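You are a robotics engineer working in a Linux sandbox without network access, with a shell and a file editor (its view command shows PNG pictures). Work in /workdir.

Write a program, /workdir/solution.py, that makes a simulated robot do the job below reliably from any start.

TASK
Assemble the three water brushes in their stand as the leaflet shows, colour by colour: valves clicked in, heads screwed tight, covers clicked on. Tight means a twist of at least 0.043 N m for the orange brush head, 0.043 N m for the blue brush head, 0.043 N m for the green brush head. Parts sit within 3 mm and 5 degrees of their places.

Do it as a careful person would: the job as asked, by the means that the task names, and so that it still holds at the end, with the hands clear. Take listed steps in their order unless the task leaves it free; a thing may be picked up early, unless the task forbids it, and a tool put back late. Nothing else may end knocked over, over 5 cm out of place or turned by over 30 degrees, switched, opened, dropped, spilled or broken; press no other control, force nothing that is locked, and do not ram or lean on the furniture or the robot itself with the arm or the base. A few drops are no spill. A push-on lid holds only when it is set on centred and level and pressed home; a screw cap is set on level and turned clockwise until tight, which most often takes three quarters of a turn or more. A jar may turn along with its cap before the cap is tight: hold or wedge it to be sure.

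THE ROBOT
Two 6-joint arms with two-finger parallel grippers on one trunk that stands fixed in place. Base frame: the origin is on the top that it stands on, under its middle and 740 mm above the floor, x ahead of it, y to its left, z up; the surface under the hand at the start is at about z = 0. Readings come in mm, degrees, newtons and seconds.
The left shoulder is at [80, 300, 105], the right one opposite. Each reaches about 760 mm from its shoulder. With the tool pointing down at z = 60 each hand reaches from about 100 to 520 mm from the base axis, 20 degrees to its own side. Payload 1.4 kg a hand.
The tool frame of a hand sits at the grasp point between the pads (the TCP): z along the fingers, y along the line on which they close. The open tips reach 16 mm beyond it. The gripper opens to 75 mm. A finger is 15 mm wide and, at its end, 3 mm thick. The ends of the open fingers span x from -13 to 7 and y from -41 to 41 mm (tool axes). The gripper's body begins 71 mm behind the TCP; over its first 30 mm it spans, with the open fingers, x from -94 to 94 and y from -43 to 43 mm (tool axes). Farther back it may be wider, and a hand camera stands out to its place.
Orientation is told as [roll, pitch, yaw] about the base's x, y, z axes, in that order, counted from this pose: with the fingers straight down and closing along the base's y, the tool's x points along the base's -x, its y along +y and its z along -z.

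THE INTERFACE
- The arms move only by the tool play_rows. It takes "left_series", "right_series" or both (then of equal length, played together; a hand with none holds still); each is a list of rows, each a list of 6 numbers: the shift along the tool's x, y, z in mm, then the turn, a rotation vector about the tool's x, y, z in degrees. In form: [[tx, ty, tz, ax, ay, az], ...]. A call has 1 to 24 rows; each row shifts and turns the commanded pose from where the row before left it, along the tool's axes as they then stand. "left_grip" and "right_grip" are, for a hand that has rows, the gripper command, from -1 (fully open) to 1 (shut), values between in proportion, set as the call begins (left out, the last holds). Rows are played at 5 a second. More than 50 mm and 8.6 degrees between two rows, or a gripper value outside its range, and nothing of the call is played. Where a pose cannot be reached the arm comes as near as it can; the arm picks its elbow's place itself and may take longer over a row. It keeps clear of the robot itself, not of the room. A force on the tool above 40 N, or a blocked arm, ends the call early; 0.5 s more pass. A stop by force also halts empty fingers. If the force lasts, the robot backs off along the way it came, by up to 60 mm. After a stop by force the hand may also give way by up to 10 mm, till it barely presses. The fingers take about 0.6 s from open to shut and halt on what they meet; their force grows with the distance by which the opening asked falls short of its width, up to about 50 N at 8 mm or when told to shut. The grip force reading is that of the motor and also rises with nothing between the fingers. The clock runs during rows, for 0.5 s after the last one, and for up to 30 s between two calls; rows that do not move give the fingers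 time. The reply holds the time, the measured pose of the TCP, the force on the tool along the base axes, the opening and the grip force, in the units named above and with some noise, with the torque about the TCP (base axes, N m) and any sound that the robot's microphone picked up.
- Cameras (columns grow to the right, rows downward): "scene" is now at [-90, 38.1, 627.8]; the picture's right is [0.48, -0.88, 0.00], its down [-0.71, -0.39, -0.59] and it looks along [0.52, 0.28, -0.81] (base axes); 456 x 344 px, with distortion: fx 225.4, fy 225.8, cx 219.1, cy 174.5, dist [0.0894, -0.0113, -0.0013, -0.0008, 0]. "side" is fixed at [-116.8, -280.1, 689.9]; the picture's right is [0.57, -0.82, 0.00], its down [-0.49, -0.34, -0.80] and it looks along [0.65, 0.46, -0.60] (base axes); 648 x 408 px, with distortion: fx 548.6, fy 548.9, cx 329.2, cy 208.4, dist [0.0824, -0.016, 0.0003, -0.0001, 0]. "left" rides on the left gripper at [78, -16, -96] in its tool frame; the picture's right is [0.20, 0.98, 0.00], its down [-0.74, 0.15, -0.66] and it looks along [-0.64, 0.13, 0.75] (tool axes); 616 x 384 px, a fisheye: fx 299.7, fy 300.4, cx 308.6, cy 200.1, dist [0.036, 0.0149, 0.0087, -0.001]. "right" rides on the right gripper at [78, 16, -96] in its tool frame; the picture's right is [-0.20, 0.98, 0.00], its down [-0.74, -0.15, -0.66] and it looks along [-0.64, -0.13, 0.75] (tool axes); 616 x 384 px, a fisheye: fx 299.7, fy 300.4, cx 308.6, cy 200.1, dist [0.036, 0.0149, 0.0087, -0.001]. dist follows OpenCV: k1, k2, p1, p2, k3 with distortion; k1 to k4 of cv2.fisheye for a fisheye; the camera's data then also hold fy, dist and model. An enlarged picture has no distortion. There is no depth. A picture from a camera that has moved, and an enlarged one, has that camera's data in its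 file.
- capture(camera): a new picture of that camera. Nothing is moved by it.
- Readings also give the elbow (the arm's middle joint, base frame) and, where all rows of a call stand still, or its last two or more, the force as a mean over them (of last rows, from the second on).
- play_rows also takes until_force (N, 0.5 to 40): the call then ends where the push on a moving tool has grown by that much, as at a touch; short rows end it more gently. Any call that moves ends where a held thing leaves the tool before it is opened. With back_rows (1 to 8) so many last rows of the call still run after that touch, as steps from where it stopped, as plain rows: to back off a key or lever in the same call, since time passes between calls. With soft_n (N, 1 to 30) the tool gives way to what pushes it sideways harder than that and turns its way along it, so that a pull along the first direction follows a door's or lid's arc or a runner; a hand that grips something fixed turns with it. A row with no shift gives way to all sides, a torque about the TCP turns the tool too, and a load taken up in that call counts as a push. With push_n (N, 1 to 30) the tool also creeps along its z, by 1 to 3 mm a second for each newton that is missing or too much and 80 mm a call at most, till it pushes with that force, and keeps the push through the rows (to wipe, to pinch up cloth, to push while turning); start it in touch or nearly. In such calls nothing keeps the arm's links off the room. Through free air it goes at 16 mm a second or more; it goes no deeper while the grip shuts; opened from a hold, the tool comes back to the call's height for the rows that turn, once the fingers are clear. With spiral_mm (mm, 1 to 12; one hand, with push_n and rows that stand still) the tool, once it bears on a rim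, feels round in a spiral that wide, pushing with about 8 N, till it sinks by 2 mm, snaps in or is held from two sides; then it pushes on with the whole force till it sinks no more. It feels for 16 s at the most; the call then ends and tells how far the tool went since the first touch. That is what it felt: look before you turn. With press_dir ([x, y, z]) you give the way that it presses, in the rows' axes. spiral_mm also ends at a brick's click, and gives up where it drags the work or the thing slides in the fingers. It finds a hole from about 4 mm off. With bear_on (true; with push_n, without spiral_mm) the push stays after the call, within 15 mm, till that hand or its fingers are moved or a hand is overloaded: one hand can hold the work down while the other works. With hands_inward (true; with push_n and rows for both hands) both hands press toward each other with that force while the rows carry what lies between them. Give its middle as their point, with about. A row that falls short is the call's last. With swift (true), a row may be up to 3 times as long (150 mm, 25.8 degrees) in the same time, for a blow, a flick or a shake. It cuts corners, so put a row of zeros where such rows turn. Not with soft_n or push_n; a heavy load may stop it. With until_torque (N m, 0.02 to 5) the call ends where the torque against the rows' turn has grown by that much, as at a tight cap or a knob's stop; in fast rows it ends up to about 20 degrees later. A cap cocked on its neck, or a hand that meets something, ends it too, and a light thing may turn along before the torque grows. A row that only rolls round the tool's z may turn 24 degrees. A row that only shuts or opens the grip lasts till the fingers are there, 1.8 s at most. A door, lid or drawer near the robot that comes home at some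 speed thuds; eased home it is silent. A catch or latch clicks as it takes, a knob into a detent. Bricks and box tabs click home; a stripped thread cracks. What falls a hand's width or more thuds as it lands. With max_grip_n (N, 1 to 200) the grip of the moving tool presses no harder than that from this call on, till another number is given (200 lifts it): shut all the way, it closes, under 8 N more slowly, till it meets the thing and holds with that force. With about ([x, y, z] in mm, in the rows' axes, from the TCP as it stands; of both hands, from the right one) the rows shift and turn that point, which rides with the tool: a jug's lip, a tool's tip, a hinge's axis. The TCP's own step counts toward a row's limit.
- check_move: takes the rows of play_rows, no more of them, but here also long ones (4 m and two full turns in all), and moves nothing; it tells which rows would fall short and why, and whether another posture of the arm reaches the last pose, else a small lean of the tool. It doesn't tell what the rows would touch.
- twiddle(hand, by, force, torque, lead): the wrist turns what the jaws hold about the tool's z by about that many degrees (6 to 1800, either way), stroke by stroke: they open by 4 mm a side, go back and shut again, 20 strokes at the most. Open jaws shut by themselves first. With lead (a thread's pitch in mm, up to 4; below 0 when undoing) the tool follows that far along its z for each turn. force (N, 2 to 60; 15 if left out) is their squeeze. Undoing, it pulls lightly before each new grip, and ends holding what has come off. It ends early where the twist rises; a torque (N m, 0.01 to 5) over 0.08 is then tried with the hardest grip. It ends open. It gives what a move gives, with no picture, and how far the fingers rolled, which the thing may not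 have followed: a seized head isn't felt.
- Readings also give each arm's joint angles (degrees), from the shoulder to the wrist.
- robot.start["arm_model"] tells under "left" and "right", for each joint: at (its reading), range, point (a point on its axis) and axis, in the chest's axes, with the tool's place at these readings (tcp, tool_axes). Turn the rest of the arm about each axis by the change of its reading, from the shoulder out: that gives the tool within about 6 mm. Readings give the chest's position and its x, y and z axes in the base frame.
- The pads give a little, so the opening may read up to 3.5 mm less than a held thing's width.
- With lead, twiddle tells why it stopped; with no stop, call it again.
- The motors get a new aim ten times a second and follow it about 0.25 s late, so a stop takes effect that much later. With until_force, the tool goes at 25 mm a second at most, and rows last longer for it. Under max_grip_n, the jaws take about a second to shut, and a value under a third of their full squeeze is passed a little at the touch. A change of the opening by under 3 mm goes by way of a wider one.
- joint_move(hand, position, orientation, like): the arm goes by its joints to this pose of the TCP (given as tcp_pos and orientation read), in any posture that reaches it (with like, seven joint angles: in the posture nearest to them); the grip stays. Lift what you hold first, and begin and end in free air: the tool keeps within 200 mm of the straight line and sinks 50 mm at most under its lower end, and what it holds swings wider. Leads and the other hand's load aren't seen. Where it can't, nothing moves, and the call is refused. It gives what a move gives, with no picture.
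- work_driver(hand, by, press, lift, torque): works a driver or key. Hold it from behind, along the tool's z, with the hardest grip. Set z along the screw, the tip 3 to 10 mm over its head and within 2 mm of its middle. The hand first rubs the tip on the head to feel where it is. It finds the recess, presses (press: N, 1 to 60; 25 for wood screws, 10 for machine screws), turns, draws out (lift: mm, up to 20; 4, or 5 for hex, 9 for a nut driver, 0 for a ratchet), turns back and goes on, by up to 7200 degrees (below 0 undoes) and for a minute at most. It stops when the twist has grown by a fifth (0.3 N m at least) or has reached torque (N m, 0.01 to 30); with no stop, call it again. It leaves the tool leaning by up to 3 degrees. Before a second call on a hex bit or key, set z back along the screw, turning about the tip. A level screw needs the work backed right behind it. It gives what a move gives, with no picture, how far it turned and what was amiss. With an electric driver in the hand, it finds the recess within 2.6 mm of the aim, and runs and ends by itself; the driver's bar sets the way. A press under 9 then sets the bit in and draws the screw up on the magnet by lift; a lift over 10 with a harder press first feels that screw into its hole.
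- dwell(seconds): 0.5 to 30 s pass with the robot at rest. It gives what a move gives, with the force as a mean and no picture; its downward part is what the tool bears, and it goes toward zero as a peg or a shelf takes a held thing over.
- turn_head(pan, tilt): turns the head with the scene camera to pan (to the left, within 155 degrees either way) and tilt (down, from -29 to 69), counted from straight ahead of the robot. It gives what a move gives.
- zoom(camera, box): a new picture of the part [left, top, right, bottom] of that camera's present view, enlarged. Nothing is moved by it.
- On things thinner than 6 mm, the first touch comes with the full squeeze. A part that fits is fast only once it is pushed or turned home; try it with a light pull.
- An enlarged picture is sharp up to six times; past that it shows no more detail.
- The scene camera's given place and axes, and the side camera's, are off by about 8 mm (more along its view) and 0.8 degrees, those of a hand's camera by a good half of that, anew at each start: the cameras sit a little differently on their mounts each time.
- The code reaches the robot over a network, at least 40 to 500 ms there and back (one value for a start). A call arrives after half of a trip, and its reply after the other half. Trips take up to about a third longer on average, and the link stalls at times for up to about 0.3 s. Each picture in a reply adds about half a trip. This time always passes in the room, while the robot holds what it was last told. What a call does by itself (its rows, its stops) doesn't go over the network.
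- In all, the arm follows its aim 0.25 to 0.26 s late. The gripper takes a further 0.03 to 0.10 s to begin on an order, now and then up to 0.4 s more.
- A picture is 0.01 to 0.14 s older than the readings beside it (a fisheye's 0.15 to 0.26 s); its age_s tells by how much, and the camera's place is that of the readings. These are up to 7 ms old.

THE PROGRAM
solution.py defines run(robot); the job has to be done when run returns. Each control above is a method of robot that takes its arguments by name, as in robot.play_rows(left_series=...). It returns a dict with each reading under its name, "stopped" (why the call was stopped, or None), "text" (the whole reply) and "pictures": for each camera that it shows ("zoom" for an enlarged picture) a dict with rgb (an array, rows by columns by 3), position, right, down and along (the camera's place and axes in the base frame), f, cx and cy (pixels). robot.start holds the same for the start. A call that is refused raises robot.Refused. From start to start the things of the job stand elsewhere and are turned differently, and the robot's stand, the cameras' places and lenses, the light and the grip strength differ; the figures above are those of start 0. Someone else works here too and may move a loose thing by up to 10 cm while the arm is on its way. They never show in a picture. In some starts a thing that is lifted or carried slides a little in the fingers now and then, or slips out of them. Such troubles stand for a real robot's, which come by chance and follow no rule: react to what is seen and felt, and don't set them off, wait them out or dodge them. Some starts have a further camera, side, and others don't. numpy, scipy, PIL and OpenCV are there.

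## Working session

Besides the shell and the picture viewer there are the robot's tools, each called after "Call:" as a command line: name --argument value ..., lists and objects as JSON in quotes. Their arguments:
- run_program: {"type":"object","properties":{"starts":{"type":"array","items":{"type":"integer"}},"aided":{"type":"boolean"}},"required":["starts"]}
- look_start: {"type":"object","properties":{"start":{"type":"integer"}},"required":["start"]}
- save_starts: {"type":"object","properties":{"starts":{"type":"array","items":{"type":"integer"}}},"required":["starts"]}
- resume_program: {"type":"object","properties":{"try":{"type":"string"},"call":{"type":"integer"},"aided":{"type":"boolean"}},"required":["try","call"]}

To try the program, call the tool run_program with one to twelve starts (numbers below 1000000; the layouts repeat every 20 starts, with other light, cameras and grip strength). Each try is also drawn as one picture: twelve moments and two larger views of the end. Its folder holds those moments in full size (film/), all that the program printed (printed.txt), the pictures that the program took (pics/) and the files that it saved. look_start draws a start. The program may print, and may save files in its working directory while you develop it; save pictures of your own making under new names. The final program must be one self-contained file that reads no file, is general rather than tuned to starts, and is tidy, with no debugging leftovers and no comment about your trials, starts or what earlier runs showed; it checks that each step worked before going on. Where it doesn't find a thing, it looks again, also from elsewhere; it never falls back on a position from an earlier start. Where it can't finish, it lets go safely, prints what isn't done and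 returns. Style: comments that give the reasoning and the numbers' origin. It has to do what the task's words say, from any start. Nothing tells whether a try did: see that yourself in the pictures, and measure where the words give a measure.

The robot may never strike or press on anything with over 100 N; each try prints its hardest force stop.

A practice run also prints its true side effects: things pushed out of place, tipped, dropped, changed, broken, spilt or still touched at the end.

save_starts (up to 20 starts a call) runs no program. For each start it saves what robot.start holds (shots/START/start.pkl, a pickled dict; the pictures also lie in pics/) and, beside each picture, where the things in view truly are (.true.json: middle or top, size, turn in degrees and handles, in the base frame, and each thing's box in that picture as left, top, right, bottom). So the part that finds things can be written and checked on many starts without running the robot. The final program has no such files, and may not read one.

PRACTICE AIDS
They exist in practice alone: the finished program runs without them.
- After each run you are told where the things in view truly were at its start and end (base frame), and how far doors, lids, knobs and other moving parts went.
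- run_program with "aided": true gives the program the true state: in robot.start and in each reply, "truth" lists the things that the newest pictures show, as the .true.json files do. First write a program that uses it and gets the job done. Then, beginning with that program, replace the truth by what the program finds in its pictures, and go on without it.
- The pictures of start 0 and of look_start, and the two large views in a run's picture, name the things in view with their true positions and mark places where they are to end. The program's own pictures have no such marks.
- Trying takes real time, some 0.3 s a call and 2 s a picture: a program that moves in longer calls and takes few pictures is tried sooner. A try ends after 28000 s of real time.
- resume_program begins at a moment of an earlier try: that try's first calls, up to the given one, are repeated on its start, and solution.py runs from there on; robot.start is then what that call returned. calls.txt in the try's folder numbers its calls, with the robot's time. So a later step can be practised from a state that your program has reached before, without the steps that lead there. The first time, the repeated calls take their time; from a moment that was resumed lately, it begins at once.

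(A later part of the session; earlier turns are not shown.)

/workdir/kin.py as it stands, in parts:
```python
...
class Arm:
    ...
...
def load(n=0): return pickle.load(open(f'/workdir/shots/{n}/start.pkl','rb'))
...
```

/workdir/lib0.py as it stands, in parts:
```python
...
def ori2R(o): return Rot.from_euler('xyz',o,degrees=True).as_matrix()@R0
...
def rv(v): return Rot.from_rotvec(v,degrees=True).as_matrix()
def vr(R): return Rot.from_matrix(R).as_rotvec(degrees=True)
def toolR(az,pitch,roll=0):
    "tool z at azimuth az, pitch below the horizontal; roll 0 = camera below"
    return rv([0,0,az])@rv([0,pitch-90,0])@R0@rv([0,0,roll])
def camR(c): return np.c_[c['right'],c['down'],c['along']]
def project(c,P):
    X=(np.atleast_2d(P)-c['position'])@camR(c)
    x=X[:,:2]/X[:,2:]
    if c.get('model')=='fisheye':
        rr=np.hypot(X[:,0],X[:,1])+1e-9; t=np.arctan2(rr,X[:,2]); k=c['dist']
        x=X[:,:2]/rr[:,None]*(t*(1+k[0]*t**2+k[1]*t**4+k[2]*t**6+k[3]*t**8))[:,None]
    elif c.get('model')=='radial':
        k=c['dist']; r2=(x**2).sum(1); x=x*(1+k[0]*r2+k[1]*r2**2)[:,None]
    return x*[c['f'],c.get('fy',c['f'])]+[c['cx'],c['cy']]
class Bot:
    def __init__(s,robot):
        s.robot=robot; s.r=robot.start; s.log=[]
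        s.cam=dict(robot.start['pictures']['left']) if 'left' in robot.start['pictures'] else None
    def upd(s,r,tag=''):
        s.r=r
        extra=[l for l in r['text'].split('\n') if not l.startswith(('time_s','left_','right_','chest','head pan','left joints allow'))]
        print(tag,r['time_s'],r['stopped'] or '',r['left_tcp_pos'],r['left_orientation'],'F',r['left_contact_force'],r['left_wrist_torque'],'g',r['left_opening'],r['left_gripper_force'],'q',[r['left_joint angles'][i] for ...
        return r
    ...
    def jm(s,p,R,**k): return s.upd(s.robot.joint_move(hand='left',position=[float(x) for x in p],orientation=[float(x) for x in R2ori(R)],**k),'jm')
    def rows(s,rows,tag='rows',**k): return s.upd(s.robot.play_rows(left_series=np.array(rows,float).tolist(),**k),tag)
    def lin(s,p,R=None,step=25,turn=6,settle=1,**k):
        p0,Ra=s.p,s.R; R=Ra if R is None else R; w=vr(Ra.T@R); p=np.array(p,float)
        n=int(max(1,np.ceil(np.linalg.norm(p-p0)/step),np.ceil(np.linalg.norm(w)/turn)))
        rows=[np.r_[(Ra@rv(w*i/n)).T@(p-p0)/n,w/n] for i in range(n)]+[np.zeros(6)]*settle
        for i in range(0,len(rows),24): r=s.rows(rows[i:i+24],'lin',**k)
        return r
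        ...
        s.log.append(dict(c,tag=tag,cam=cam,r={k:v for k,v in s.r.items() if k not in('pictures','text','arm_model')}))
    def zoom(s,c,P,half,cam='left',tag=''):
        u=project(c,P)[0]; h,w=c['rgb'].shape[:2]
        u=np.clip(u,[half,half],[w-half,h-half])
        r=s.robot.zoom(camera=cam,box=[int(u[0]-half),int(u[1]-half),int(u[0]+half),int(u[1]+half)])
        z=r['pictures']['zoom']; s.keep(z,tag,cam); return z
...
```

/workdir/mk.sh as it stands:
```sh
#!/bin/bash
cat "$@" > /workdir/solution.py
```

```bash
cd /workdir; cat > study4.py <<'EOF'
import pickle,numpy as np,sys
from kin import Arm,load,IDX
from lib0 import *
from scipy.optimize import least_squares
D=pickle.load(open('kinstudy.pkl','rb'))
def torque(a,q):
    p,R,P,A=a.fk(q,True)
    ms=[(1.2,(P[1]+P[2])/2,1),(1.0,(P[2]+P[3])/2,2),(.45,(P[3]+P[4])/2,3),(.4,P[5],4),(.7,p+R@[-40,0,-90],5)]
    return np.array([sum(np.cross((c-P[j])/1000,[0,0,-9.81*m])@A[j] for m,c,l in ms if l>=j) for j in range(6)])
for st,L in D.items():
    a=Arm(load(st)); L=[d for d in L if d['res']<.22 and d['tag']=='pose']
    for d in L:
        q=np.array(d['r']['left_joint angles'])[IDX]; p=np.array(d['r']['left_tcp_pos']); R=ori2R(d['r']['left_orientation'])
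        d['q']=q; d['tau']=torque(a,q); pf,Rf=a.fk(q); d['e']=np.r_[pf-p,vr(Rf@R.T)]
        d['mt']=Rf.T@(d['C']-pf); d['mR']=Rf.T@d['Rc']
        d['Ct']=d['C']+d['x'][:3]; d['Rt']=rv(d['x'][3:])@d['Rc']
    print(st,'fk-read',np.mean([d['e'] for d in L],0),np.std([d['e'] for d in L],0),'mount',np.mean([d['mt'] for d in L],0),np.std([d['mt'] for d in L],0))
    def res(t,dq):
        out=[]
        for d in L:
            p,R=a.fk(d['q']+dq(d,t[6:])); out.append(np.r_[p+R@(d['mt']+t[:3])-d['Ct'],4*vr(R@rv(t[3:6])@d['mR']@d['Rt'].T)])
        return np.array(out)
    def fit(dq,n,name,pr=.05):
        t=least_squares(lambda t:np.r_[res(t,dq).ravel(),t[:3]/3,t[3:6]/.5,t[6:]*pr],np.zeros(6+n),loss='soft_l1').x
        r=res(t,dq)/[1,1,1,4,4,4]; print('  ',name,len(L),'rms',r.std(0),'mount',t[:6],'\n       ',t[6:]); return r
    fit(lambda d,t:t,6,'off')
    fit(lambda d,t:t[:6]+np.r_[0,t[6:]]*d['tau']*[1,1,1,1,1,0],11,'tau')
    fit(lambda d,t:t[:6]+t[6:]*(d['q']-[10,10,90,60,90,0])/100,12,'gain')
EOF
time python3 study4.py
```

```text
0 fk-read [ 0.08  0.09  0.13  0.   -0.    0.01] [0.2  0.25 0.26 0.04 0.05 0.06] mount [ 78.3  -16.33 -95.66] [0.24 0.28 0.24]
   off 28 rms [0.72 0.81 0.94 0.21 0.16 0.12] mount [ 2.86  1.25 -4.66 -0.23 -0.04 -0.09] 
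        [ 0.1   0.72 -1.21  1.71  0.16 -2.69]
   tau 28 rms [0.6  0.79 0.68 0.15 0.13 0.12] mount [ 2.53  1.38 -5.22 -0.2  -0.04 -0.09] 
        [ 0.15  0.78 -3.08  1.59  0.29 -2.64 -0.01  0.36 -0.02 -0.65  0.  ]
   gain 28 rms [0.64 0.79 0.68 0.15 0.15 0.12] mount [ 2.89  1.33 -5.02 -0.2   0.   -0.09] 
        [ 0.13  0.75 -1.2   1.62  0.29 -2.66  0.13 -0.18  0.37 -0.13  0.77 -0.08]
1 fk-read [ 0.04 -0.11 -0.06 -0.01 -0.01 -0.  ] [0.19 0.17 0.27 0.05 0.06 0.05] mount [ 78.52 -16.01 -96.13] [0.6  0.27 0.3 ]
   off 24 rms [2.31 1.65 3.01 0.12 0.12 0.15] mount [ 4.71  0.12  1.62 -0.29 -0.19 -0.05] 
        [-1.    2.73 -3.89  4.9  -1.5  -1.98]
   tau 24 rms [2.55 1.67 1.82 0.14 0.18 0.13] mount [ 3.92  0.44  0.64 -0.37 -0.24 -0.07] 
        [-0.94  3.21 -8.58  4.97 -1.52 -1.96 -0.08  0.92 -0.77  0.09  0.  ]
   gain 24 rms [1.82 1.39 1.45 0.2  0.35 0.17] mount [ 4.52 -0.51  1.3  -0.35 -0.22 -0.01] 
        [-1.11  2.93 -4.19  4.87 -1.6  -2.13 -1.11  0.36  3.44  1.77 -0.07  0.06]
9 fk-read [ 0.01 -0.1  -0.05  0.01 -0.01 -0.01] [0.2  0.18 0.28 0.05 0.06 0.06] mount [ 78.29 -16.37 -95.94] [0.27 0.2  0.24]
   off 27 rms [3.08 2.19 3.88 0.27 0.27 0.18] mount [ -1.13   0.5  -18.83  -0.37  -0.12  -0.03] 
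        [ 0.64 -3.89  5.9  -7.14  1.38  7.55]
   tau 27 rms [3.58 2.31 2.5  0.17 0.19 0.17] mount [ -0.01   0.06 -17.84  -0.2   -0.07  -0.02] 
        [ 0.57 -4.64 12.83 -7.84  1.6   7.51  0.12 -1.3   1.75 -1.07  0.  ]
   gain 27 rms [2.37 1.78 1.99 0.2  0.36 0.24] mount [ -0.84   1.38 -17.83  -0.27  -0.03  -0.07] 
        [ 0.81 -4.21  6.41 -7.16  1.77  7.78  2.12 -1.19 -5.25 -3.26  1.37 -0.26]
16 fk-read [-0.2  -0.    0.08 -0.   -0.01 -0.  ] [0.21 0.22 0.24 0.05 0.05 0.05] mount [ 78.35 -16.52 -95.63] [0.28 0.23 0.21]
   off 23 rms [0.86 0.68 0.92 0.15 0.11 0.1 ] mount [-7.39  2.28  2.27  0.27  0.26 -0.09] 
        [-0.4   0.94 -1.42  1.85 -0.35  0.48]
   tau 23 rms [0.73 0.63 0.72 0.12 0.1  0.1 ] mount [-7.68  2.4   1.87  0.26  0.22 -0.09] 
        [-0.35  1.04 -2.91  1.75 -0.25  0.53 -0.01  0.28  0.05 -0.4   0.  ]
   gain 23 rms [0.72 0.62 0.6  0.13 0.14 0.1 ] mount [-7.38  2.28  2.2   0.27  0.26 -0.09] 
        [-0.38  0.99 -1.52  1.85 -0.26  0.48 -0.01  0.25  0.94  0.04  0.45 -0.09]
real	0m27.169s
user	0m27.196s
sys	0m0.098s
```

```bash
cd /workdir; cat > study5.py <<'EOF'
import pickle,numpy as np,sys
from kin import Arm,load,IDX
from lib0 import *
from scipy.optimize import least_squares
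D=pickle.load(open('kinstudy.pkl','rb'))
def torque(a,q):
    p,R,P,A=a.fk(q,True)
    ms=[(1.2,(P[1]+P[2])/2,1),(1.0,(P[2]+P[3])/2,2),(.45,(P[3]+P[4])/2,3),(.4,P[5],4),(.7,p+R@[-40,0,-90],5)]
    return np.array([sum(np.cross((c-P[j])/1000,[0,0,-9.81*m])@A[j] for m,c,l in ms if l>=j) for j in range(6)])
for st,L in D.items():
    a=Arm(load(st)); L=[d for d in L if d['res']<.2 and d['tag']=='pose']
    for d in L:
        q=np.array(d['r']['left_joint angles'])[IDX]; p=np.array(d['r']['left_tcp_pos']); R=ori2R(d['r']['left_orientation'])
        d['q']=q; d['tau']=torque(a,q); d['p']=p; d['R']=R
        d['mt']=R.T@(d['C']-p); d['mR']=R.T@d['Rc']; _,_,J=a.jac(q); d['Jp']=J[:3]*np.pi/180; d['Jr']=J[3:]
        d['Ct']=d['C']+d['x'][:3]; d['Rt']=rv(d['x'][3:])@d['Rc']@d['mR'].T
        d['dp']=d['Ct']-d['Rt']@d['mt']-p
    def fit(feat,name):
        A=np.vstack([np.c_[d['Rt'],feat(d)] for d in L]); y=np.concatenate([d['dp'] for d in L])
        t=least_squares(lambda t:np.r_[A@t-y,t*.05],np.zeros(A.shape[1]),loss='soft_l1').x; r=(A@t-y).reshape(-1,3)
        print(st,name,r.std(0),t); return t
    t=fit(lambda d:np.zeros((3,0)),'mount')
    fit(lambda d:np.eye(3),'const')
    fit(lambda d:d['Jp'],'J')
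    fit(lambda d:np.c_[d['Jp'],np.eye(3)],'J+const')
    fit(lambda d:np.c_[d['Jp'],(d['Jp']*d['tau'])[:,1:5]],'J+tau')
    if st in(9,):
        for d in L: print(d['q'],d['dp']-d['Rt']@t,np.linalg.solve(np.r_[d['Jp'],d['Jr']],np.r_[d['dp']-d['Rt']@t,vr(d['Rt']@d['R'].T)]))
EOF
time python3 study5.py
```

```text
0 mount [0.49 1.57 0.84] [ 3.85  3.43 -5.96]
0 const [0.71 1.09 0.89] [ 3.59  3.48 -3.66 -1.23  0.56  2.03]
0 J [0.61 0.85 0.71] [ 2.88  0.51 -4.46 -0.14 -0.02 -0.27  0.66 -0.32 -4.18]
0 J+const [0.46 0.76 0.39] [ 2.22  0.74 -7.1  -0.21 -0.07 -0.44  1.7  -0.21 -4.18  3.48 -2.18 -2.82]
0 J+tau [0.41 0.77 0.41] [ 2.81  4.99 -1.19 -0.15 -0.83 -3.8   0.83 -0.34  1.69  0.05  0.6   0.35  1.94]
1 mount [2.52 3.33 2.88] [ 6.03  1.4  -1.43]
1 const [1.72 3.03 2.54] [ 6.86 -1.25  3.77  1.18  5.66  5.13]
1 J [2.04 2.08 1.9 ] [ 5.45  0.5   2.39 -1.4  -0.42 -0.09  0.54 -1.79 -0.4 ]
1 J+const [0.47 0.83 0.36] [ 2.57 -0.59 -5.2  -0.39 -0.23  0.31  3.61 -1.91 -1.62 15.54  1.74 -2.67]
1 J+tau [1.09 1.64 0.73] [ 4.48 -5.26  1.71 -0.87  2.52 -5.88  2.69 -0.57 -7.93 -0.14  0.6   0.98 -1.39]
9 mount [2.89 3.07 3.76] [ -1.25  -3.74 -15.35]
9 const [1.43 3.77 3.05] [ -4.64  -1.45 -18.04  -2.17  -2.91  -4.71]
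9 J [2.1  2.39 2.96] [ -2.27  -2.84 -20.66   1.29   0.31   0.67  -1.17   1.95   0.02]
9 J+const [0.45 0.63 0.47] [  0.69  -0.96  -7.93  -0.01  -0.14  -0.11  -4.67   0.91   2.2  -21.14   2.08   1.9 ]
9 J+tau [1.3  1.94 1.04] [  0.16 -14.   -15.82   0.03  -4.7    7.98  -3.78  -0.93 -14.81   0.28  -0.76  -0.53   4.44]
[ 18.7 -12.4 105.2  56.  100.   16.3] [-0.9  -0.21  4.51] [-0.32 -5.12  4.86 -5.03  0.98  6.84]
[ 19.5   3.5 103.4  50.6  75.6 -32.4] [ 1.08 -1.43  0.2 ] [ 0.05 -3.75  5.07 -6.69  1.36  7.37]
[ 39.6  -1.8  97.7  61.  122.3  51.9] [-2.17 -5.66  1.89] [ 1.54 -4.75  5.83 -5.42  2.3   8.33]
[ 28.4  11.   91.   69.  115.8  69.2] [-0.82 -3.12 -1.85] [ 1.01 -5.72  7.93 -6.98  1.68  7.96]
[ 23.2   7.4  79.3  83.7  85.1 -27.4] [-1.12 -3.54 -3.91] [ 0.46 -4.89  6.58 -7.13  1.31  7.53]
[27.6  6.8 89.5 62.4 98.4 26.8] [-0.46 -3.99 -0.54] [ 0.57 -5.14  7.03 -6.95  1.68  7.6 ]
[-13.2  39.   64.6  83.7  51.8  77.6] [-7.22  1.6  -6.44] [ -0.35  -7.91  13.44 -10.68   0.91   6.96]
[ 11.2   4.5  99.2  60.6  72.7 -45.3] [ 1.34  1.33 -1.56] [-0.43 -3.78  5.13 -6.59  0.89  6.86]
[27.2 22.3 70.6 70.4 87.4 -8.5] [-0.89 -4.88 -2.94] [ 0.55 -5.33  8.73 -8.65  1.65  7.57]
[ 26.7   1.5  98.7  55.7 104.8  16.1] [-1.02 -3.11  1.76] [ 0.38 -4.9   5.85 -6.06  1.47  7.31]
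[ 22.9  -7.3 109.6  38.9  87.6  -3.1] [-0.98 -3.67  6.28] [ 0.41 -4.1   4.51 -5.62  1.49  7.23]
[  4.4   6.1 102.1  64.2  55.  -77.4] [ 0.42  0.51 -3.04] [ 0.19 -3.37  4.66 -6.63  0.94  7.26]
[ 15.8  11.5  90.1  58.6  83.7 -16.1] [ 0.32  0.47 -0.61] [-0.39 -4.58  6.52 -7.18  1.07  6.92]
[-13.5  13.6  96.8  74.5  52.5  81.6] [-6.98  0.92 -5.54] [-0.25 -6.06  7.87 -6.91  0.96  6.83]
[  1.2   3.5 102.3  59.6  61.3 -61. ] [ 1.64  3.08 -1.86] [-0.6  -3.29  4.61 -6.4   0.64  6.65]
[ 24.6  24.8  73.3  78.9  84.3 -62.4] [-0.22 -2.44 -4.73] [ 0.46 -4.26  7.16 -8.16  1.15  7.61]
[ 21.5  -0.1 112.2  27.9  88.2  -2.1] [-0.42 -2.78  6.47] [ 0.16 -3.82  4.8  -6.13  1.28  7.  ]
[ 17.2 -11.1 120.   42.9  68.3 -35.4] [ 0.59 -3.09  1.86] [ 0.48 -3.63  4.03 -5.88  1.43  7.51]
[ -8.9  10.4  92.4  70.9  45.8 -92. ] [-0.6   4.11 -2.26] [-0.39 -3.22  4.47 -6.15  0.64  6.76]
[ 15.4  -5.8 106.9  44.8  96.4   9.4] [-0.68  1.17  5.38] [-0.6  -4.88  5.23 -5.62  0.82  6.69]
[-12.   11.4  91.6  83.9  54.8  77.7] [-7.1   0.64 -6.7 ] [-0.2  -6.36  8.04 -6.84  1.02  6.86]
[ 26.    2.5 103.2  38.7  94.4   6.5] [-0.53 -3.36  4.83] [ 0.33 -4.15  5.39 -6.33  1.54  7.16]
[-10.   29.6  65.   75.9  48.  -76.3] [-0.68  5.19 -1.98] [-0.62 -4.07  6.98 -7.62  0.56  6.54]
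[  5.7 -11.5 114.2  55.   60.6 -49.5] [1.38 1.71 0.51] [-0.53 -3.57  3.87 -5.54  0.78  6.86]
[ 28.1  23.6  68.7  72.9 102.1  38.6] [-1.14 -4.54 -2.63] [ 0.75 -6.46 10.47 -8.97  1.78  7.72]
[ -6.  -13.9 117.8  48.5  69.3 -34.7] [1.36 5.38 1.31] [-1.79 -3.5   3.84 -5.18 -0.16  5.64]
[-13.5  24.2  87.9  76.1  39.7  79.2] [-9.92 -2.22 -5.3 ] [ 0.07 -6.26  9.   -7.95  0.95  7.02]
16 mount [0.98 1.5  0.96] [-6.05  1.71  1.22]
16 const [0.92 1.07 0.95] [-6.28  0.75  3.73 -0.02  2.43  2.06]
16 J [0.87 0.71 0.67] [-6.76 -2.62  3.17 -0.59  0.1  -0.4   0.7  -0.67 -5.12]
16 J+const [0.54 0.7  0.4 ] [-7.53 -1.47  0.78 -0.2  -0.04 -0.3   1.47 -0.66 -3.68  4.28  1.14 -2.12]
16 J+tau [0.58 0.64 0.39] [-7.15  1.25  5.1  -0.57 -0.01 -2.39  0.9  -0.63 -0.25  0.01  0.29  0.67  1.04]
real	0m0.847s
user	0m0.889s
sys	0m0.098s
```

```bash
cd /workdir; cat > study4.py <<'EOF'
import pickle,numpy as np,sys
from kin import Arm,load,IDX
from lib0 import *
from scipy.optimize import least_squares
D=pickle.load(open('kinstudy.pkl','rb'))
def torque(a,q):
    p,R,P,A=a.fk(q,True)
    ms=[(1.2,(P[1]+P[2])/2,1),(1.0,(P[2]+P[3])/2,2),(.45,(P[3]+P[4])/2,3),(.4,P[5],4),(.7,p+R@[-40,0,-90],5)]
    return np.array([sum(np.cross((c-P[j])/1000,[0,0,-9.81*m])@A[j] for m,c,l in ms if l>=j) for j in range(6)])
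for st,L in D.items():
    a=Arm(load(st)); L=[d for d in L if d['res']<.2 and d['tag']=='pose']
    for d in L:
        q=np.array(d['r']['left_joint angles'])[IDX]; p=np.array(d['r']['left_tcp_pos']); R=ori2R(d['r']['left_orientation'])
        q,_=a.ik(p,R,q)
        d['q']=q; d['tau']=torque(a,q); pf,Rf=a.fk(q)
        d['mt']=Rf.T@(d['C']-pf); d['mR']=Rf.T@d['Rc']
        d['Ct']=d['C']+d['x'][:3]; d['Rt']=rv(d['x'][3:])@d['Rc']
    def res(t,dq,dp):
        out=[]
        for d in L:
            p,R,P,A=a.fk(d['q']+dq(d,t[6:]),True); out.append(np.r_[p+dp(d,t[6:],P,A)+R@(d['mt']+t[:3])-d['Ct'],4*vr(R@rv(t[3:6])@d['mR']@d['Rt'].T)])
        return np.array(out)
    def fit(dq,dp,n,name,pr=.03):
        t=least_squares(lambda t:np.r_[res(t,dq,dp).ravel(),t[:3]/5,t[3:6]/.5,t[6:]*pr],np.zeros(6+n),loss='soft_l1').x
        r=res(t,dq,dp)/[1,1,1,4,4,4]; print(st,name,len(L),'rms',r.std(0),'mount',t[:6],'\n       ',t[6:]); return r
    U=lambda v:v/np.linalg.norm(v)
    fit(lambda d,t:t[:6],lambda d,t,P,A:t[6:9],9,'off+base')
    fit(lambda d,t:t[:6]+np.r_[0,t[9:11],0,0,0]*d['tau'],lambda d,t,P,A:t[6:9],11,'off+base+tau')
    fit(lambda d,t:t[:6],lambda d,t,P,A:t[6:9]+t[9]*U(P[2]-P[1])+t[10]*U(P[3]-P[2])+t[11]*U(P[1]-P[0]-[0,0,41]),12,'off+base+len')
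EOF
time python3 study4.py
```

```text
0 off+base 28 rms [0.57 0.74 0.61 0.19 0.12 0.12] mount [ 2.69  1.42 -6.88 -0.13 -0.09 -0.04] 
        [-0.2   0.13 -0.66  1.83  0.16 -2.92  2.82 -3.11 -2.52]
0 off+base+tau 28 rms [0.52 0.69 0.59 0.19 0.09 0.12] mount [ 2.5   1.51 -6.42 -0.15 -0.13 -0.04] 
        [-0.16  0.18 -2.65  1.96  0.17 -2.87  2.12 -2.7  -2.59  0.01  0.31]
0 off+base+len 28 rms [0.54 0.68 0.53 0.18 0.11 0.12] mount [ 2.79  1.6  -5.36 -0.12 -0.11 -0.04] 
        [-0.22 -0.07 -0.62  2.02  0.18 -2.94  0.08 -2.46 -3.65  1.73 -1.01  4.19]
1 off+base 22 rms [0.56 0.71 0.44 0.1  0.1  0.11] mount [ 3.3  -1.3  -3.82 -0.42 -0.13  0.02] 
        [-0.55 -0.09  0.21  3.51 -1.5  -1.52 14.19  0.19 -1.58]
1 off+base+tau 22 rms [0.45 0.68 0.46 0.09 0.06 0.11] mount [ 3.01 -1.15 -3.68 -0.44 -0.16  0.02] 
        [-0.49 -0.24 -1.88  3.67 -1.5  -1.46 13.93  0.55 -2.19  0.03  0.34]
1 off+base+len 22 rms [0.56 0.68 0.37 0.1  0.1  0.11] mount [ 3.29 -1.07 -3.   -0.41 -0.14  0.02] 
        [-0.57 -0.22 -0.    3.88 -1.49 -1.55 12.56  0.42 -4.06  1.65 -0.68  2.53]
9 off+base 27 rms [0.47 0.66 0.75 0.22 0.12 0.12] mount [ 1.08  2.39 -7.48 -0.1  -0.17 -0.06] 
        [ -0.17  -0.06  -0.37  -4.59   1.27   6.8  -22.34   0.18   0.62]
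9 off+base+tau 27 rms [0.43 0.61 0.73 0.23 0.1  0.12] mount [ 0.96  2.45 -6.82 -0.11 -0.22 -0.05] 
        [ -0.12   0.03  -2.08  -4.52   1.3    6.85 -23.22   0.7    1.     0.01   0.27]
9 off+base+len 27 rms [0.48 0.61 0.69 0.22 0.12 0.12] mount [ 1.09  2.51 -6.42 -0.09 -0.18 -0.06] 
        [ -0.17  -0.28  -0.23  -4.48   1.29   6.79 -24.29   0.69   0.18   0.92  -1.62   4.21]
16 off+base 22 rms [0.66 0.65 0.5  0.15 0.12 0.1 ] mount [-7.83  2.24  0.37  0.27  0.24 -0.03] 
        [-0.39  0.21 -0.5   1.69 -0.35  0.54  3.7  -0.91 -1.39]
16 off+base+tau 22 rms [0.59 0.61 0.55 0.15 0.08 0.1 ] mount [-8.04  2.33  0.61  0.26  0.22 -0.03] 
        [-0.36  0.11 -2.09  1.76 -0.34  0.58  3.36 -0.63 -1.52  0.02  0.26]
16 off+base+len 22 rms [0.62 0.57 0.45 0.14 0.12 0.1 ] mount [-7.71  2.41  1.82  0.27  0.23 -0.03] 
        [-0.41  0.11 -0.53  1.82 -0.34  0.52  1.29 -0.44 -2.85  2.15  1.26  1.02]
real	0m31.424s
user	0m31.461s
sys	0m0.095s
```

```bash
cd /workdir; sed -n '/^def rot/,/^def load/p' kin.py | sed '$d' > kinpart.py
python3 - <<'EOF'
s=open('lib0.py').read()
s=s.replace("        print(tag,r['time_s']","        P(tag,r['time_s']")
s=s.replace("class Bot:","LOG=open('log.txt','w') if __name__!='lib0' else None\ndef P(*a): print(*a,file=LOG,flush=True)\nclass Bot:")
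s=s.replace("def project(c,P):","def project(c,P):").replace("def zoom(s,c,P,half","def zoom(s,c,Q,half").replace("u=project(c,P)[0]; h,w","u=project(c,Q)[0]; h,w")
open('lib0.py','w').write(s)
EOF
cat > e1.py <<'EOF'
def run(robot):
    b=Bot(robot); a=Arm(robot.start)
    b.lin(b.p+[0,0,30])
    R=toolR(-20,58); p=np.array([485,180,150.])
    b.jm(p,R); q0,_=a.ik(p,R,[15,20,70,50,90,0]); out=[]
    def go(q,n=1):
        nonlocal p,R
        p1,R1=a.fk(q); r=b.rows([np.r_[R.T@(p1-p),vr(R.T@R1)]]+[np.zeros(6)]*n); p,R=p1,R1
        out.append((q,a.ik(b.p,b.R,q)[0],np.array(r['left_joint angles'])[IDX],r['left_contact_force'],r['time_s']))
    for j in range(6):
        for d in [0,.15,.3,.45,.6,.9,1.2,1.2,1.2,1.05,.9,.75,.6,.45,.3,.15,0,-.3,-.6,-.6,-.3,0]:
            go(q0+np.eye(6)[j]*d*(1 if j<3 else 1.5))
    pickle.dump((q0,out),open('sweep.pkl','wb'))
EOF
./mk.sh lib0.py kinpart.py e1.py
```

```text
(no output)
```

Call:
run_program --starts '[0,9]'

```text
start 0: the program ran to its end; ended at 149 s after 134 calls; force stops 0; side effects: none; picture: runs/010_start0/film.png
truly, at the start (base frame, mm): orange brush barrel middle [721.0, 189.0, 22.0], turned 90.0 degrees; blue brush barrel middle [721.0, 129.0, 22.0], turned 90.0 degrees; green brush barrel middle [721.0, 249.0, 22.0], turned 90.0 degrees; orange brush valve middle [335.0, 130.0, 22.0], turned 180.0 degrees; orange brush head middle [270.0, 250.0, 39.0], turned 180.0 degrees; orange bristle cover middle [205.0, 190.0, 33.0], turned 180.0 degrees; blue brush valve middle [335.0, 250.0, 22.0], turned 180.0 degrees; blue brush head middle [270.0, 190.0, 40.0], turned 180.0 degrees; blue bristle cover middle [205.0, 130.0, 33.0], turned 180.0 degrees; green brush valve middle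 [335.0, 190.0, 22.0], turned 180.0 degrees; green brush head middle [270.0, 130.0, 42.0], turned 180.0 degrees; green bristle cover middle [205.0, 250.0, 33.0], turned 180.0 degrees; water brush stand middle [485.0, 180.0, 29.0], turned 180.0 degrees; brush project board middle [485.0, 160.0, 12.0], turned 180.0 degrees; water brush leaflet middle [538.0, -149.0, 133.0], turned 178.0 degrees
truly, at the end (base frame, mm): orange brush barrel middle [721.0, 189.0, 22.0], turned 90.0 degrees; blue brush barrel middle [721.0, 129.0, 22.0], turned 90.0 degrees; green brush barrel middle [721.0, 249.0, 22.0], turned 90.0 degrees; orange brush valve middle [335.0, 130.0, 22.0], turned 180.0 degrees; orange brush head middle [270.0, 250.0, 39.0], turned 180.0 degrees; orange bristle cover middle [205.0, 190.0, 33.0], turned 180.0 degrees; blue brush valve middle [335.0, 250.0, 22.0], turned 180.0 degrees; blue brush head middle [270.0, 190.0, 40.0], turned 180.0 degrees; blue bristle cover middle [205.0, 130.0, 33.0], turned 180.0 degrees; green brush valve middle [335.0, 190.0, 22.0], turned 180.0 degrees; green brush head middle [270.0, 130.0, 42.0], turned 180.0 degrees; green bristle cover middle [205.0, 250.0, 33.0], turned 180.0 degrees; water brush stand middle [485.0, 180.0, 29.0], turned 180.0 degrees; brush project board middle [485.0, 160.0, 12.0], turned 180.0 degrees; water brush leaflet middle [538.0, -149.0, 133.0], turned 178.0 degrees

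start 9: the program ran to its end; ended at 144 s after 134 calls; force stops 0; side effects: none; picture: runs/010_start9/film.png
truly, at the start (base frame, mm): orange brush barrel middle [721.0, 189.0, 22.0], turned 90.0 degrees; blue brush barrel middle [721.0, 129.0, 22.0], turned 90.0 degrees; green brush barrel middle [721.0, 249.0, 22.0], turned 90.0 degrees; orange brush valve middle [335.0, 130.0, 22.0], turned 180.0 degrees; orange brush head middle [270.0, 250.0, 39.0], turned 180.0 degrees; orange bristle cover middle [205.0, 190.0, 33.0], turned 180.0 degrees; blue brush valve middle [335.0, 250.0, 22.0], turned 180.0 degrees; blue brush head middle [270.0, 190.0, 40.0], turned 180.0 degrees; blue bristle cover middle [205.0, 130.0, 33.0], turned 180.0 degrees; green brush valve middle [335.0, 190.0, 22.0], turned 180.0 degrees; green brush head middle [270.0, 130.0, 42.0], turned 180.0 degrees; green bristle cover middle [205.0, 250.0, 33.0], turned 180.0 degrees; water brush stand middle [485.0, 180.0, 29.0], turned 180.0 degrees; water brush leaflet middle [520.0, -157.0, 133.0], turned -176.0 degrees; brush project board middle [485.0, 160.0, 12.0], turned 180.0 degrees
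truly, at the end (base frame, mm): orange brush barrel middle [721.0, 189.0, 22.0], turned 90.0 degrees; blue brush barrel middle [721.0, 129.0, 22.0], turned 90.0 degrees; green brush barrel middle [721.0, 249.0, 22.0], turned 90.0 degrees; orange brush valve middle [335.0, 130.0, 22.0], turned 180.0 degrees; orange brush head middle [270.0, 250.0, 39.0], turned 180.0 degrees; orange bristle cover middle [205.0, 190.0, 33.0], turned 180.0 degrees; blue brush valve middle [335.0, 250.0, 22.0], turned 180.0 degrees; blue brush head middle [270.0, 190.0, 40.0], turned 180.0 degrees; blue bristle cover middle [205.0, 130.0, 33.0], turned 180.0 degrees; green brush valve middle [335.0, 190.0, 22.0], turned 180.0 degrees; green brush head middle [270.0, 130.0, 42.0], turned 180.0 degrees; green bristle cover middle [205.0, 250.0, 33.0], turned 180.0 degrees; water brush stand middle [485.0, 180.0, 29.0], turned 180.0 degrees; brush project board middle [485.0, 160.0, 12.0], turned 180.0 degrees; water brush leaflet middle [520.0, -157.0, 133.0], turned -176.0 degrees
```

```bash
cd /workdir; python3 -c "
import pickle,numpy as np
np.set_printoptions(precision=2,suppress=True,linewidth=250)
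for st in (0,9):
    q0,o=pickle.load(open(f'runs/010_start{st}/sweep.pkl','rb'))
    C=np.array([x[0] for x in o])-q0; Q=np.array([x[2] for x in o])-q0
    for j in range(6):
        s=slice(22*j,22*j+22)
        if st==0 and j in(0,3): print('cmd ',C[s,j])
        print(st,'j',j,Q[s,j], 'others range',np.ptp(Q[s],axis=0))
"
```

```text
cmd  [ 0.    0.15  0.3   0.45  0.6   0.9   1.2   1.2   1.2   1.05  0.9   0.75  0.6   0.45  0.3   0.15  0.   -0.3  -0.6  -0.6  -0.3   0.  ]
0 j 0 [-0.03  0.07  0.27  0.27  0.47  0.97  1.17  1.17  1.17  0.97  0.97  0.87  0.77  0.67  0.37  0.27 -0.13 -0.23 -0.43 -0.43 -0.33 -0.23] others range [1.6 0.4 0.6 0.5 0.2 0.3]
0 j 1 [ 0.17  0.17  0.17  0.17  0.57  0.57  1.17  1.17  1.17  1.17  1.17  1.07  1.07  0.97  0.77  0.67  0.07  0.07 -0.13 -0.13 -0.13 -0.13] others range [0.2 1.3 0.8 0.7 0.3 0.2]
0 j 2 [ 0.24  0.44  0.44  0.64  0.64  0.84  1.14  1.14  1.14  1.14  1.14  0.64  0.44  0.34 -0.16 -0.16  0.44 -0.16 -0.66 -0.76 -0.26  0.24] others range [0.1 0.3 1.9 0.8 0.2 0. ]
cmd  [ 0.    0.23  0.45  0.67  0.9   1.35  1.8   1.8   1.8   1.58  1.35  1.12  0.9   0.67  0.45  0.23  0.   -0.45 -0.9  -0.9  -0.45  0.  ]
0 j 3 [-0.1 -0.1 -0.1  0.4  0.4  1.1  1.8  1.8  1.8  1.8  1.4  1.4  1.4  0.7  0.7  0.2  0.2 -0.1 -0.9 -0.9 -0.8 -0.7] others range [0.1 0.2 0.6 2.7 0.2 0.1]
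0 j 4 [ 0.02  0.02  0.12  0.22  0.52  1.12  1.62  1.62  1.62  1.62  1.62  1.22  1.22  0.82  0.82  0.62  0.52 -0.08 -0.68 -0.68 -0.58 -0.28] others range [0.2 0.2 0.7 0.7 2.3 0.2]
0 j 5 [ 0.05  0.05  0.35  0.35  0.65  0.95  1.55  1.55  1.55  1.65  1.65  1.35  1.35  0.95  0.55  0.55  0.05 -0.35 -0.75 -0.75 -0.75 -0.25] others range [0.2 0.1 0.6 0.5 0.4 2.4]
9 j 0 [ 0.09  0.19  0.19  0.39  0.59  0.89  1.19  1.19  1.19  1.19  1.09  0.99  0.89  0.79  0.49  0.29  0.29 -0.21 -0.51 -0.51 -0.51 -0.21] others range [1.7 0.2 0.5 0.4 0.1 0.4]
9 j 1 [ 0.06  0.06  0.06  0.06  0.06  0.56  0.76  0.76  0.76  0.76  0.76  0.76  0.76  0.66  0.66  0.66  0.36  0.36 -0.24 -0.24 -0.24 -0.04] others range [0.2 1.  0.5 0.4 0.3 0.1]
9 j 2 [ 0.09  0.29  0.59  0.59  0.59  0.59  0.99  0.99  0.99  0.99  0.89  0.49  0.49  0.69  0.49  0.49  0.59 -0.21 -0.31 -0.31 -0.31 -0.11] others range [0.2 0.3 1.3 0.7 0.3 0.1]
9 j 3 [-0.05 -0.05 -0.05  0.55  0.55  0.95  1.35  1.35  1.35  1.35  1.45  1.45  1.05  0.45  0.45  0.15  0.15 -0.35 -0.55 -0.55 -0.55 -0.35] others range [0.3 0.2 0.6 2.  0.2 0.1]
9 j 4 [ 0.04  0.04  0.34  0.34  0.64  1.04  1.44  1.44  1.44  1.44  1.34  1.34  1.34  0.84  0.84  0.44  0.44  0.04 -0.36 -0.36 -0.36 -0.26] others range [0.2 0.1 0.7 0.7 1.8 0.3]
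9 j 5 [-0.04  0.36  0.36  0.36  0.76  1.06  1.66  1.66  1.66  1.66  1.66  1.16  1.16  0.96  0.86  0.56  0.26 -0.34 -0.64 -0.64 -0.54 -0.24] others range [0.3 0.1 0.7 0.7 0.4 2.3]
```

```bash
cd /workdir; ls; cat kinpart.py; cat lib0.py; cat mk.sh; cat mont.py
```

```text
e1.py
grid.py
kin.py
kinpart.py
kinstudy.pkl
layouts.txt
lib0.py
mk.sh
mont.py
pics
poses.py
runs
shots
solution.py
start0
study.py
study2.py
study3.py
study4.py
study5.py
t1.py
v
def rot(axis,deg):
    a=np.asarray(axis,float); a=a/np.linalg.norm(a); t=np.radians(deg)
    K=np.array([[0,-a[2],a[1]],[a[2],0,-a[0]],[-a[1],a[0],0]])
    return np.eye(3)+np.sin(t)*K+(1-np.cos(t))*K@K
IDX=[0,1,3,4,5,6]
class Arm:
    def __init__(s,start,hand='left'):
        m=start['arm_model'][hand]; c=np.array(start['chest position'])
        s.at=np.array(m['at'])[IDX]; s.lim=np.array(m['range'])[IDX]
        s.pt=np.array(m['point'])[IDX]+c; s.ax=np.array(m['axis'])[IDX]; s.ax/=np.linalg.norm(s.ax,axis=1)[:,None]
        s.tcp=np.array(m['tcp'])+c; s.R=Rot.from_matrix(np.array(m['tool_axes']).T).as_matrix()
    def fk(s,q,full=False):
        R=np.eye(3); t=np.zeros(3); P=[];A=[]
        for i in range(6):
            P.append(R@s.pt[i]+t); A.append(R@s.ax[i])
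            Ri=rot(s.ax[i],q[i]-s.at[i]); t=t+R@(s.pt[i]-Ri@s.pt[i]); R=R@Ri
        if full: return R@s.tcp+t,R@s.R,np.array(P),np.array(A)
        return R@s.tcp+t,R@s.R
    def jac(s,q):
        p,R,P,A=s.fk(q,True)
        return p,R,np.vstack([np.cross(A,p-P).T,A.T])
    def ik(s,p,R,q0,it=60,margin=0):
        q=np.array(q0,float)
        for k in range(it):
            pp,RR,J=s.jac(q)
            e=np.r_[p-pp,200*Rot.from_matrix(R@RR.T).as_rotvec()]
            if np.linalg.norm(e)<0.02: break
            J[3:]*=200
            dq=np.degrees(np.linalg.solve(J.T@J+25*np.eye(6),J.T@e))
            dq*=min(1,20/np.abs(dq).max())
            q=np.clip(q+dq,s.lim[:,0]+margin,s.lim[:,1]-margin)
        return q,np.linalg.norm(e)
import numpy as np, cv2, pickle
from scipy.spatial.transform import Rotation as Rot
np.set_printoptions(precision=2,suppress=True,linewidth=200)
R0=np.diag([-1.,1,-1])
def ori2R(o): return Rot.from_euler('xyz',o,degrees=True).as_matrix()@R0
def R2ori(R): return Rot.from_matrix(R@R0).as_euler('xyz',degrees=True)
def rv(v): return Rot.from_rotvec(v,degrees=True).as_matrix()
def vr(R): return Rot.from_matrix(R).as_rotvec(degrees=True)
def toolR(az,pitch,roll=0):
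    "tool z at azimuth az, pitch below the horizontal; roll 0 = camera below"
    return rv([0,0,az])@rv([0,pitch-90,0])@R0@rv([0,0,roll])
def camR(c): return np.c_[c['right'],c['down'],c['along']]
def project(c,P):
    X=(np.atleast_2d(P)-c['position'])@camR(c)
    x=X[:,:2]/X[:,2:]
    if c.get('model')=='fisheye':
        rr=np.hypot(X[:,0],X[:,1])+1e-9; t=np.arctan2(rr,X[:,2]); k=c['dist']
        x=X[:,:2]/rr[:,None]*(t*(1+k[0]*t**2+k[1]*t**4+k[2]*t**6+k[3]*t**8))[:,None]
    elif c.get('model')=='radial':
        k=c['dist']; r2=(x**2).sum(1); x=x*(1+k[0]*r2+k[1]*r2**2)[:,None]
    return x*[c['f'],c.get('fy',c['f'])]+[c['cx'],c['cy']]
LOG=open('log.txt','w') if __name__!='lib0' else None
def P(*a): print(*a,file=LOG,flush=True)
class Bot:
    def __init__(s,robot):
        s.robot=robot; s.r=robot.start; s.log=[]
        s.cam=dict(robot.start['pictures']['left']) if 'left' in robot.start['pictures'] else None
    def upd(s,r,tag=''):
        s.r=r
        extra=[l for l in r['text'].split('\n') if not l.startswith(('time_s','left_','right_','chest','head pan','left joints allow'))]
        P(tag,r['time_s'],r['stopped'] or '',r['left_tcp_pos'],r['left_orientation'],'F',r['left_contact_force'],r['left_wrist_torque'],'g',r['left_opening'],r['left_gripper_force'],'q',[r['left_joint angles'][i] for i in (0,1,3,4,5,6)],' | '.join(extra)[:300])
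        return r
    @property
    def p(s): return np.array(s.r['left_tcp_pos'])
    @property
    def R(s): return ori2R(s.r['left_orientation'])
    def jm(s,p,R,**k): return s.upd(s.robot.joint_move(hand='left',position=[float(x) for x in p],orientation=[float(x) for x in R2ori(R)],**k),'jm')
    def rows(s,rows,tag='rows',**k): return s.upd(s.robot.play_rows(left_series=np.array(rows,float).tolist(),**k),tag)
    def lin(s,p,R=None,step=25,turn=6,settle=1,**k):
        p0,Ra=s.p,s.R; R=Ra if R is None else R; w=vr(Ra.T@R); p=np.array(p,float)
        n=int(max(1,np.ceil(np.linalg.norm(p-p0)/step),np.ceil(np.linalg.norm(w)/turn)))
        rows=[np.r_[(Ra@rv(w*i/n)).T@(p-p0)/n,w/n] for i in range(n)]+[np.zeros(6)]*settle
        for i in range(0,len(rows),24): r=s.rows(rows[i:i+24],'lin',**k)
        return r
    def grip(s,mm,n=3,**k): return s.rows([np.zeros(6)]*n,'grip',left_grip=float(np.clip(1-mm/37.5,-1,1)),**k)
    def snap(s,cam='left',tag=''):
        r=s.robot.capture(camera=cam); c=r['pictures'][cam]; s.keep(c,tag,cam)
        if cam=='left': s.cam=c
        return c
    def keep(s,c,tag,cam):
        s.log.append(dict(c,tag=tag,cam=cam,r={k:v for k,v in s.r.items() if k not in('pictures','text','arm_model')}))
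    def zoom(s,c,Q,half,cam='left',tag=''):
        u=project(c,Q)[0]; h,w=c['rgb'].shape[:2]
        u=np.clip(u,[half,half],[w-half,h-half])
        r=s.robot.zoom(camera=cam,box=[int(u[0]-half),int(u[1]-half),int(u[0]+half),int(u[1]+half)])
        z=r['pictures']['zoom']; s.keep(z,tag,cam); return z
    def save(s): pickle.dump(s.log,open('log.pkl','wb'))
#!/bin/bash
cat "$@" > /workdir/solution.py
import sys,pickle,glob,cv2,numpy as np
def lastrun(k=1): return sorted(glob.glob('/workdir/runs/*'),key=lambda s:int(s.split('/')[-1].split('_')[0]))[-k]
def rundir(n): return glob.glob(f'/workdir/runs/{int(n):03d}_*')[0]
def mont(ims,cols,size,path='/workdir/v/a.png',labels=None):
    out=[]
    for i,im in enumerate(ims):
        h,w=im.shape[:2]; s=min(size[0]/w,size[1]/h); t=np.zeros((size[1],size[0],3),np.uint8)
        im=cv2.resize(im,(int(w*s),int(h*s)),interpolation=cv2.INTER_AREA if s<1 else cv2.INTER_CUBIC); t[:im.shape[0],:im.shape[1]]=im
        if labels: cv2.putText(t,str(labels[i]),(4,14),0,0.45,(0,255,255),1)
        out.append(t)
    while len(out)%cols: out.append(np.zeros_like(out[0]))
    cv2.imwrite(path,np.vstack([np.hstack(out[i:i+cols]) for i in range(0,len(out),cols)]))
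if __name__=='__main__':
    L=pickle.load(open(rundir(sys.argv[1])+'/log.pkl','rb'))
    if len(sys.argv)==2:
        for i,c in enumerate(L): print(i,c['cam'],c['tag'],c['rgb'].shape,c['f'])
    else:
        idx=eval(sys.argv[2]); cols=int(sys.argv[3]); size=eval(sys.argv[4])
        mont([np.ascontiguousarray(L[i]['rgb'][::-1,::-1,::-1] if L[i]['cam']=='left' else L[i]['rgb'][:,:,::-1]) for i in idx],cols,size,labels=[f"{i} {L[i]['tag']}" for i in idx])
```

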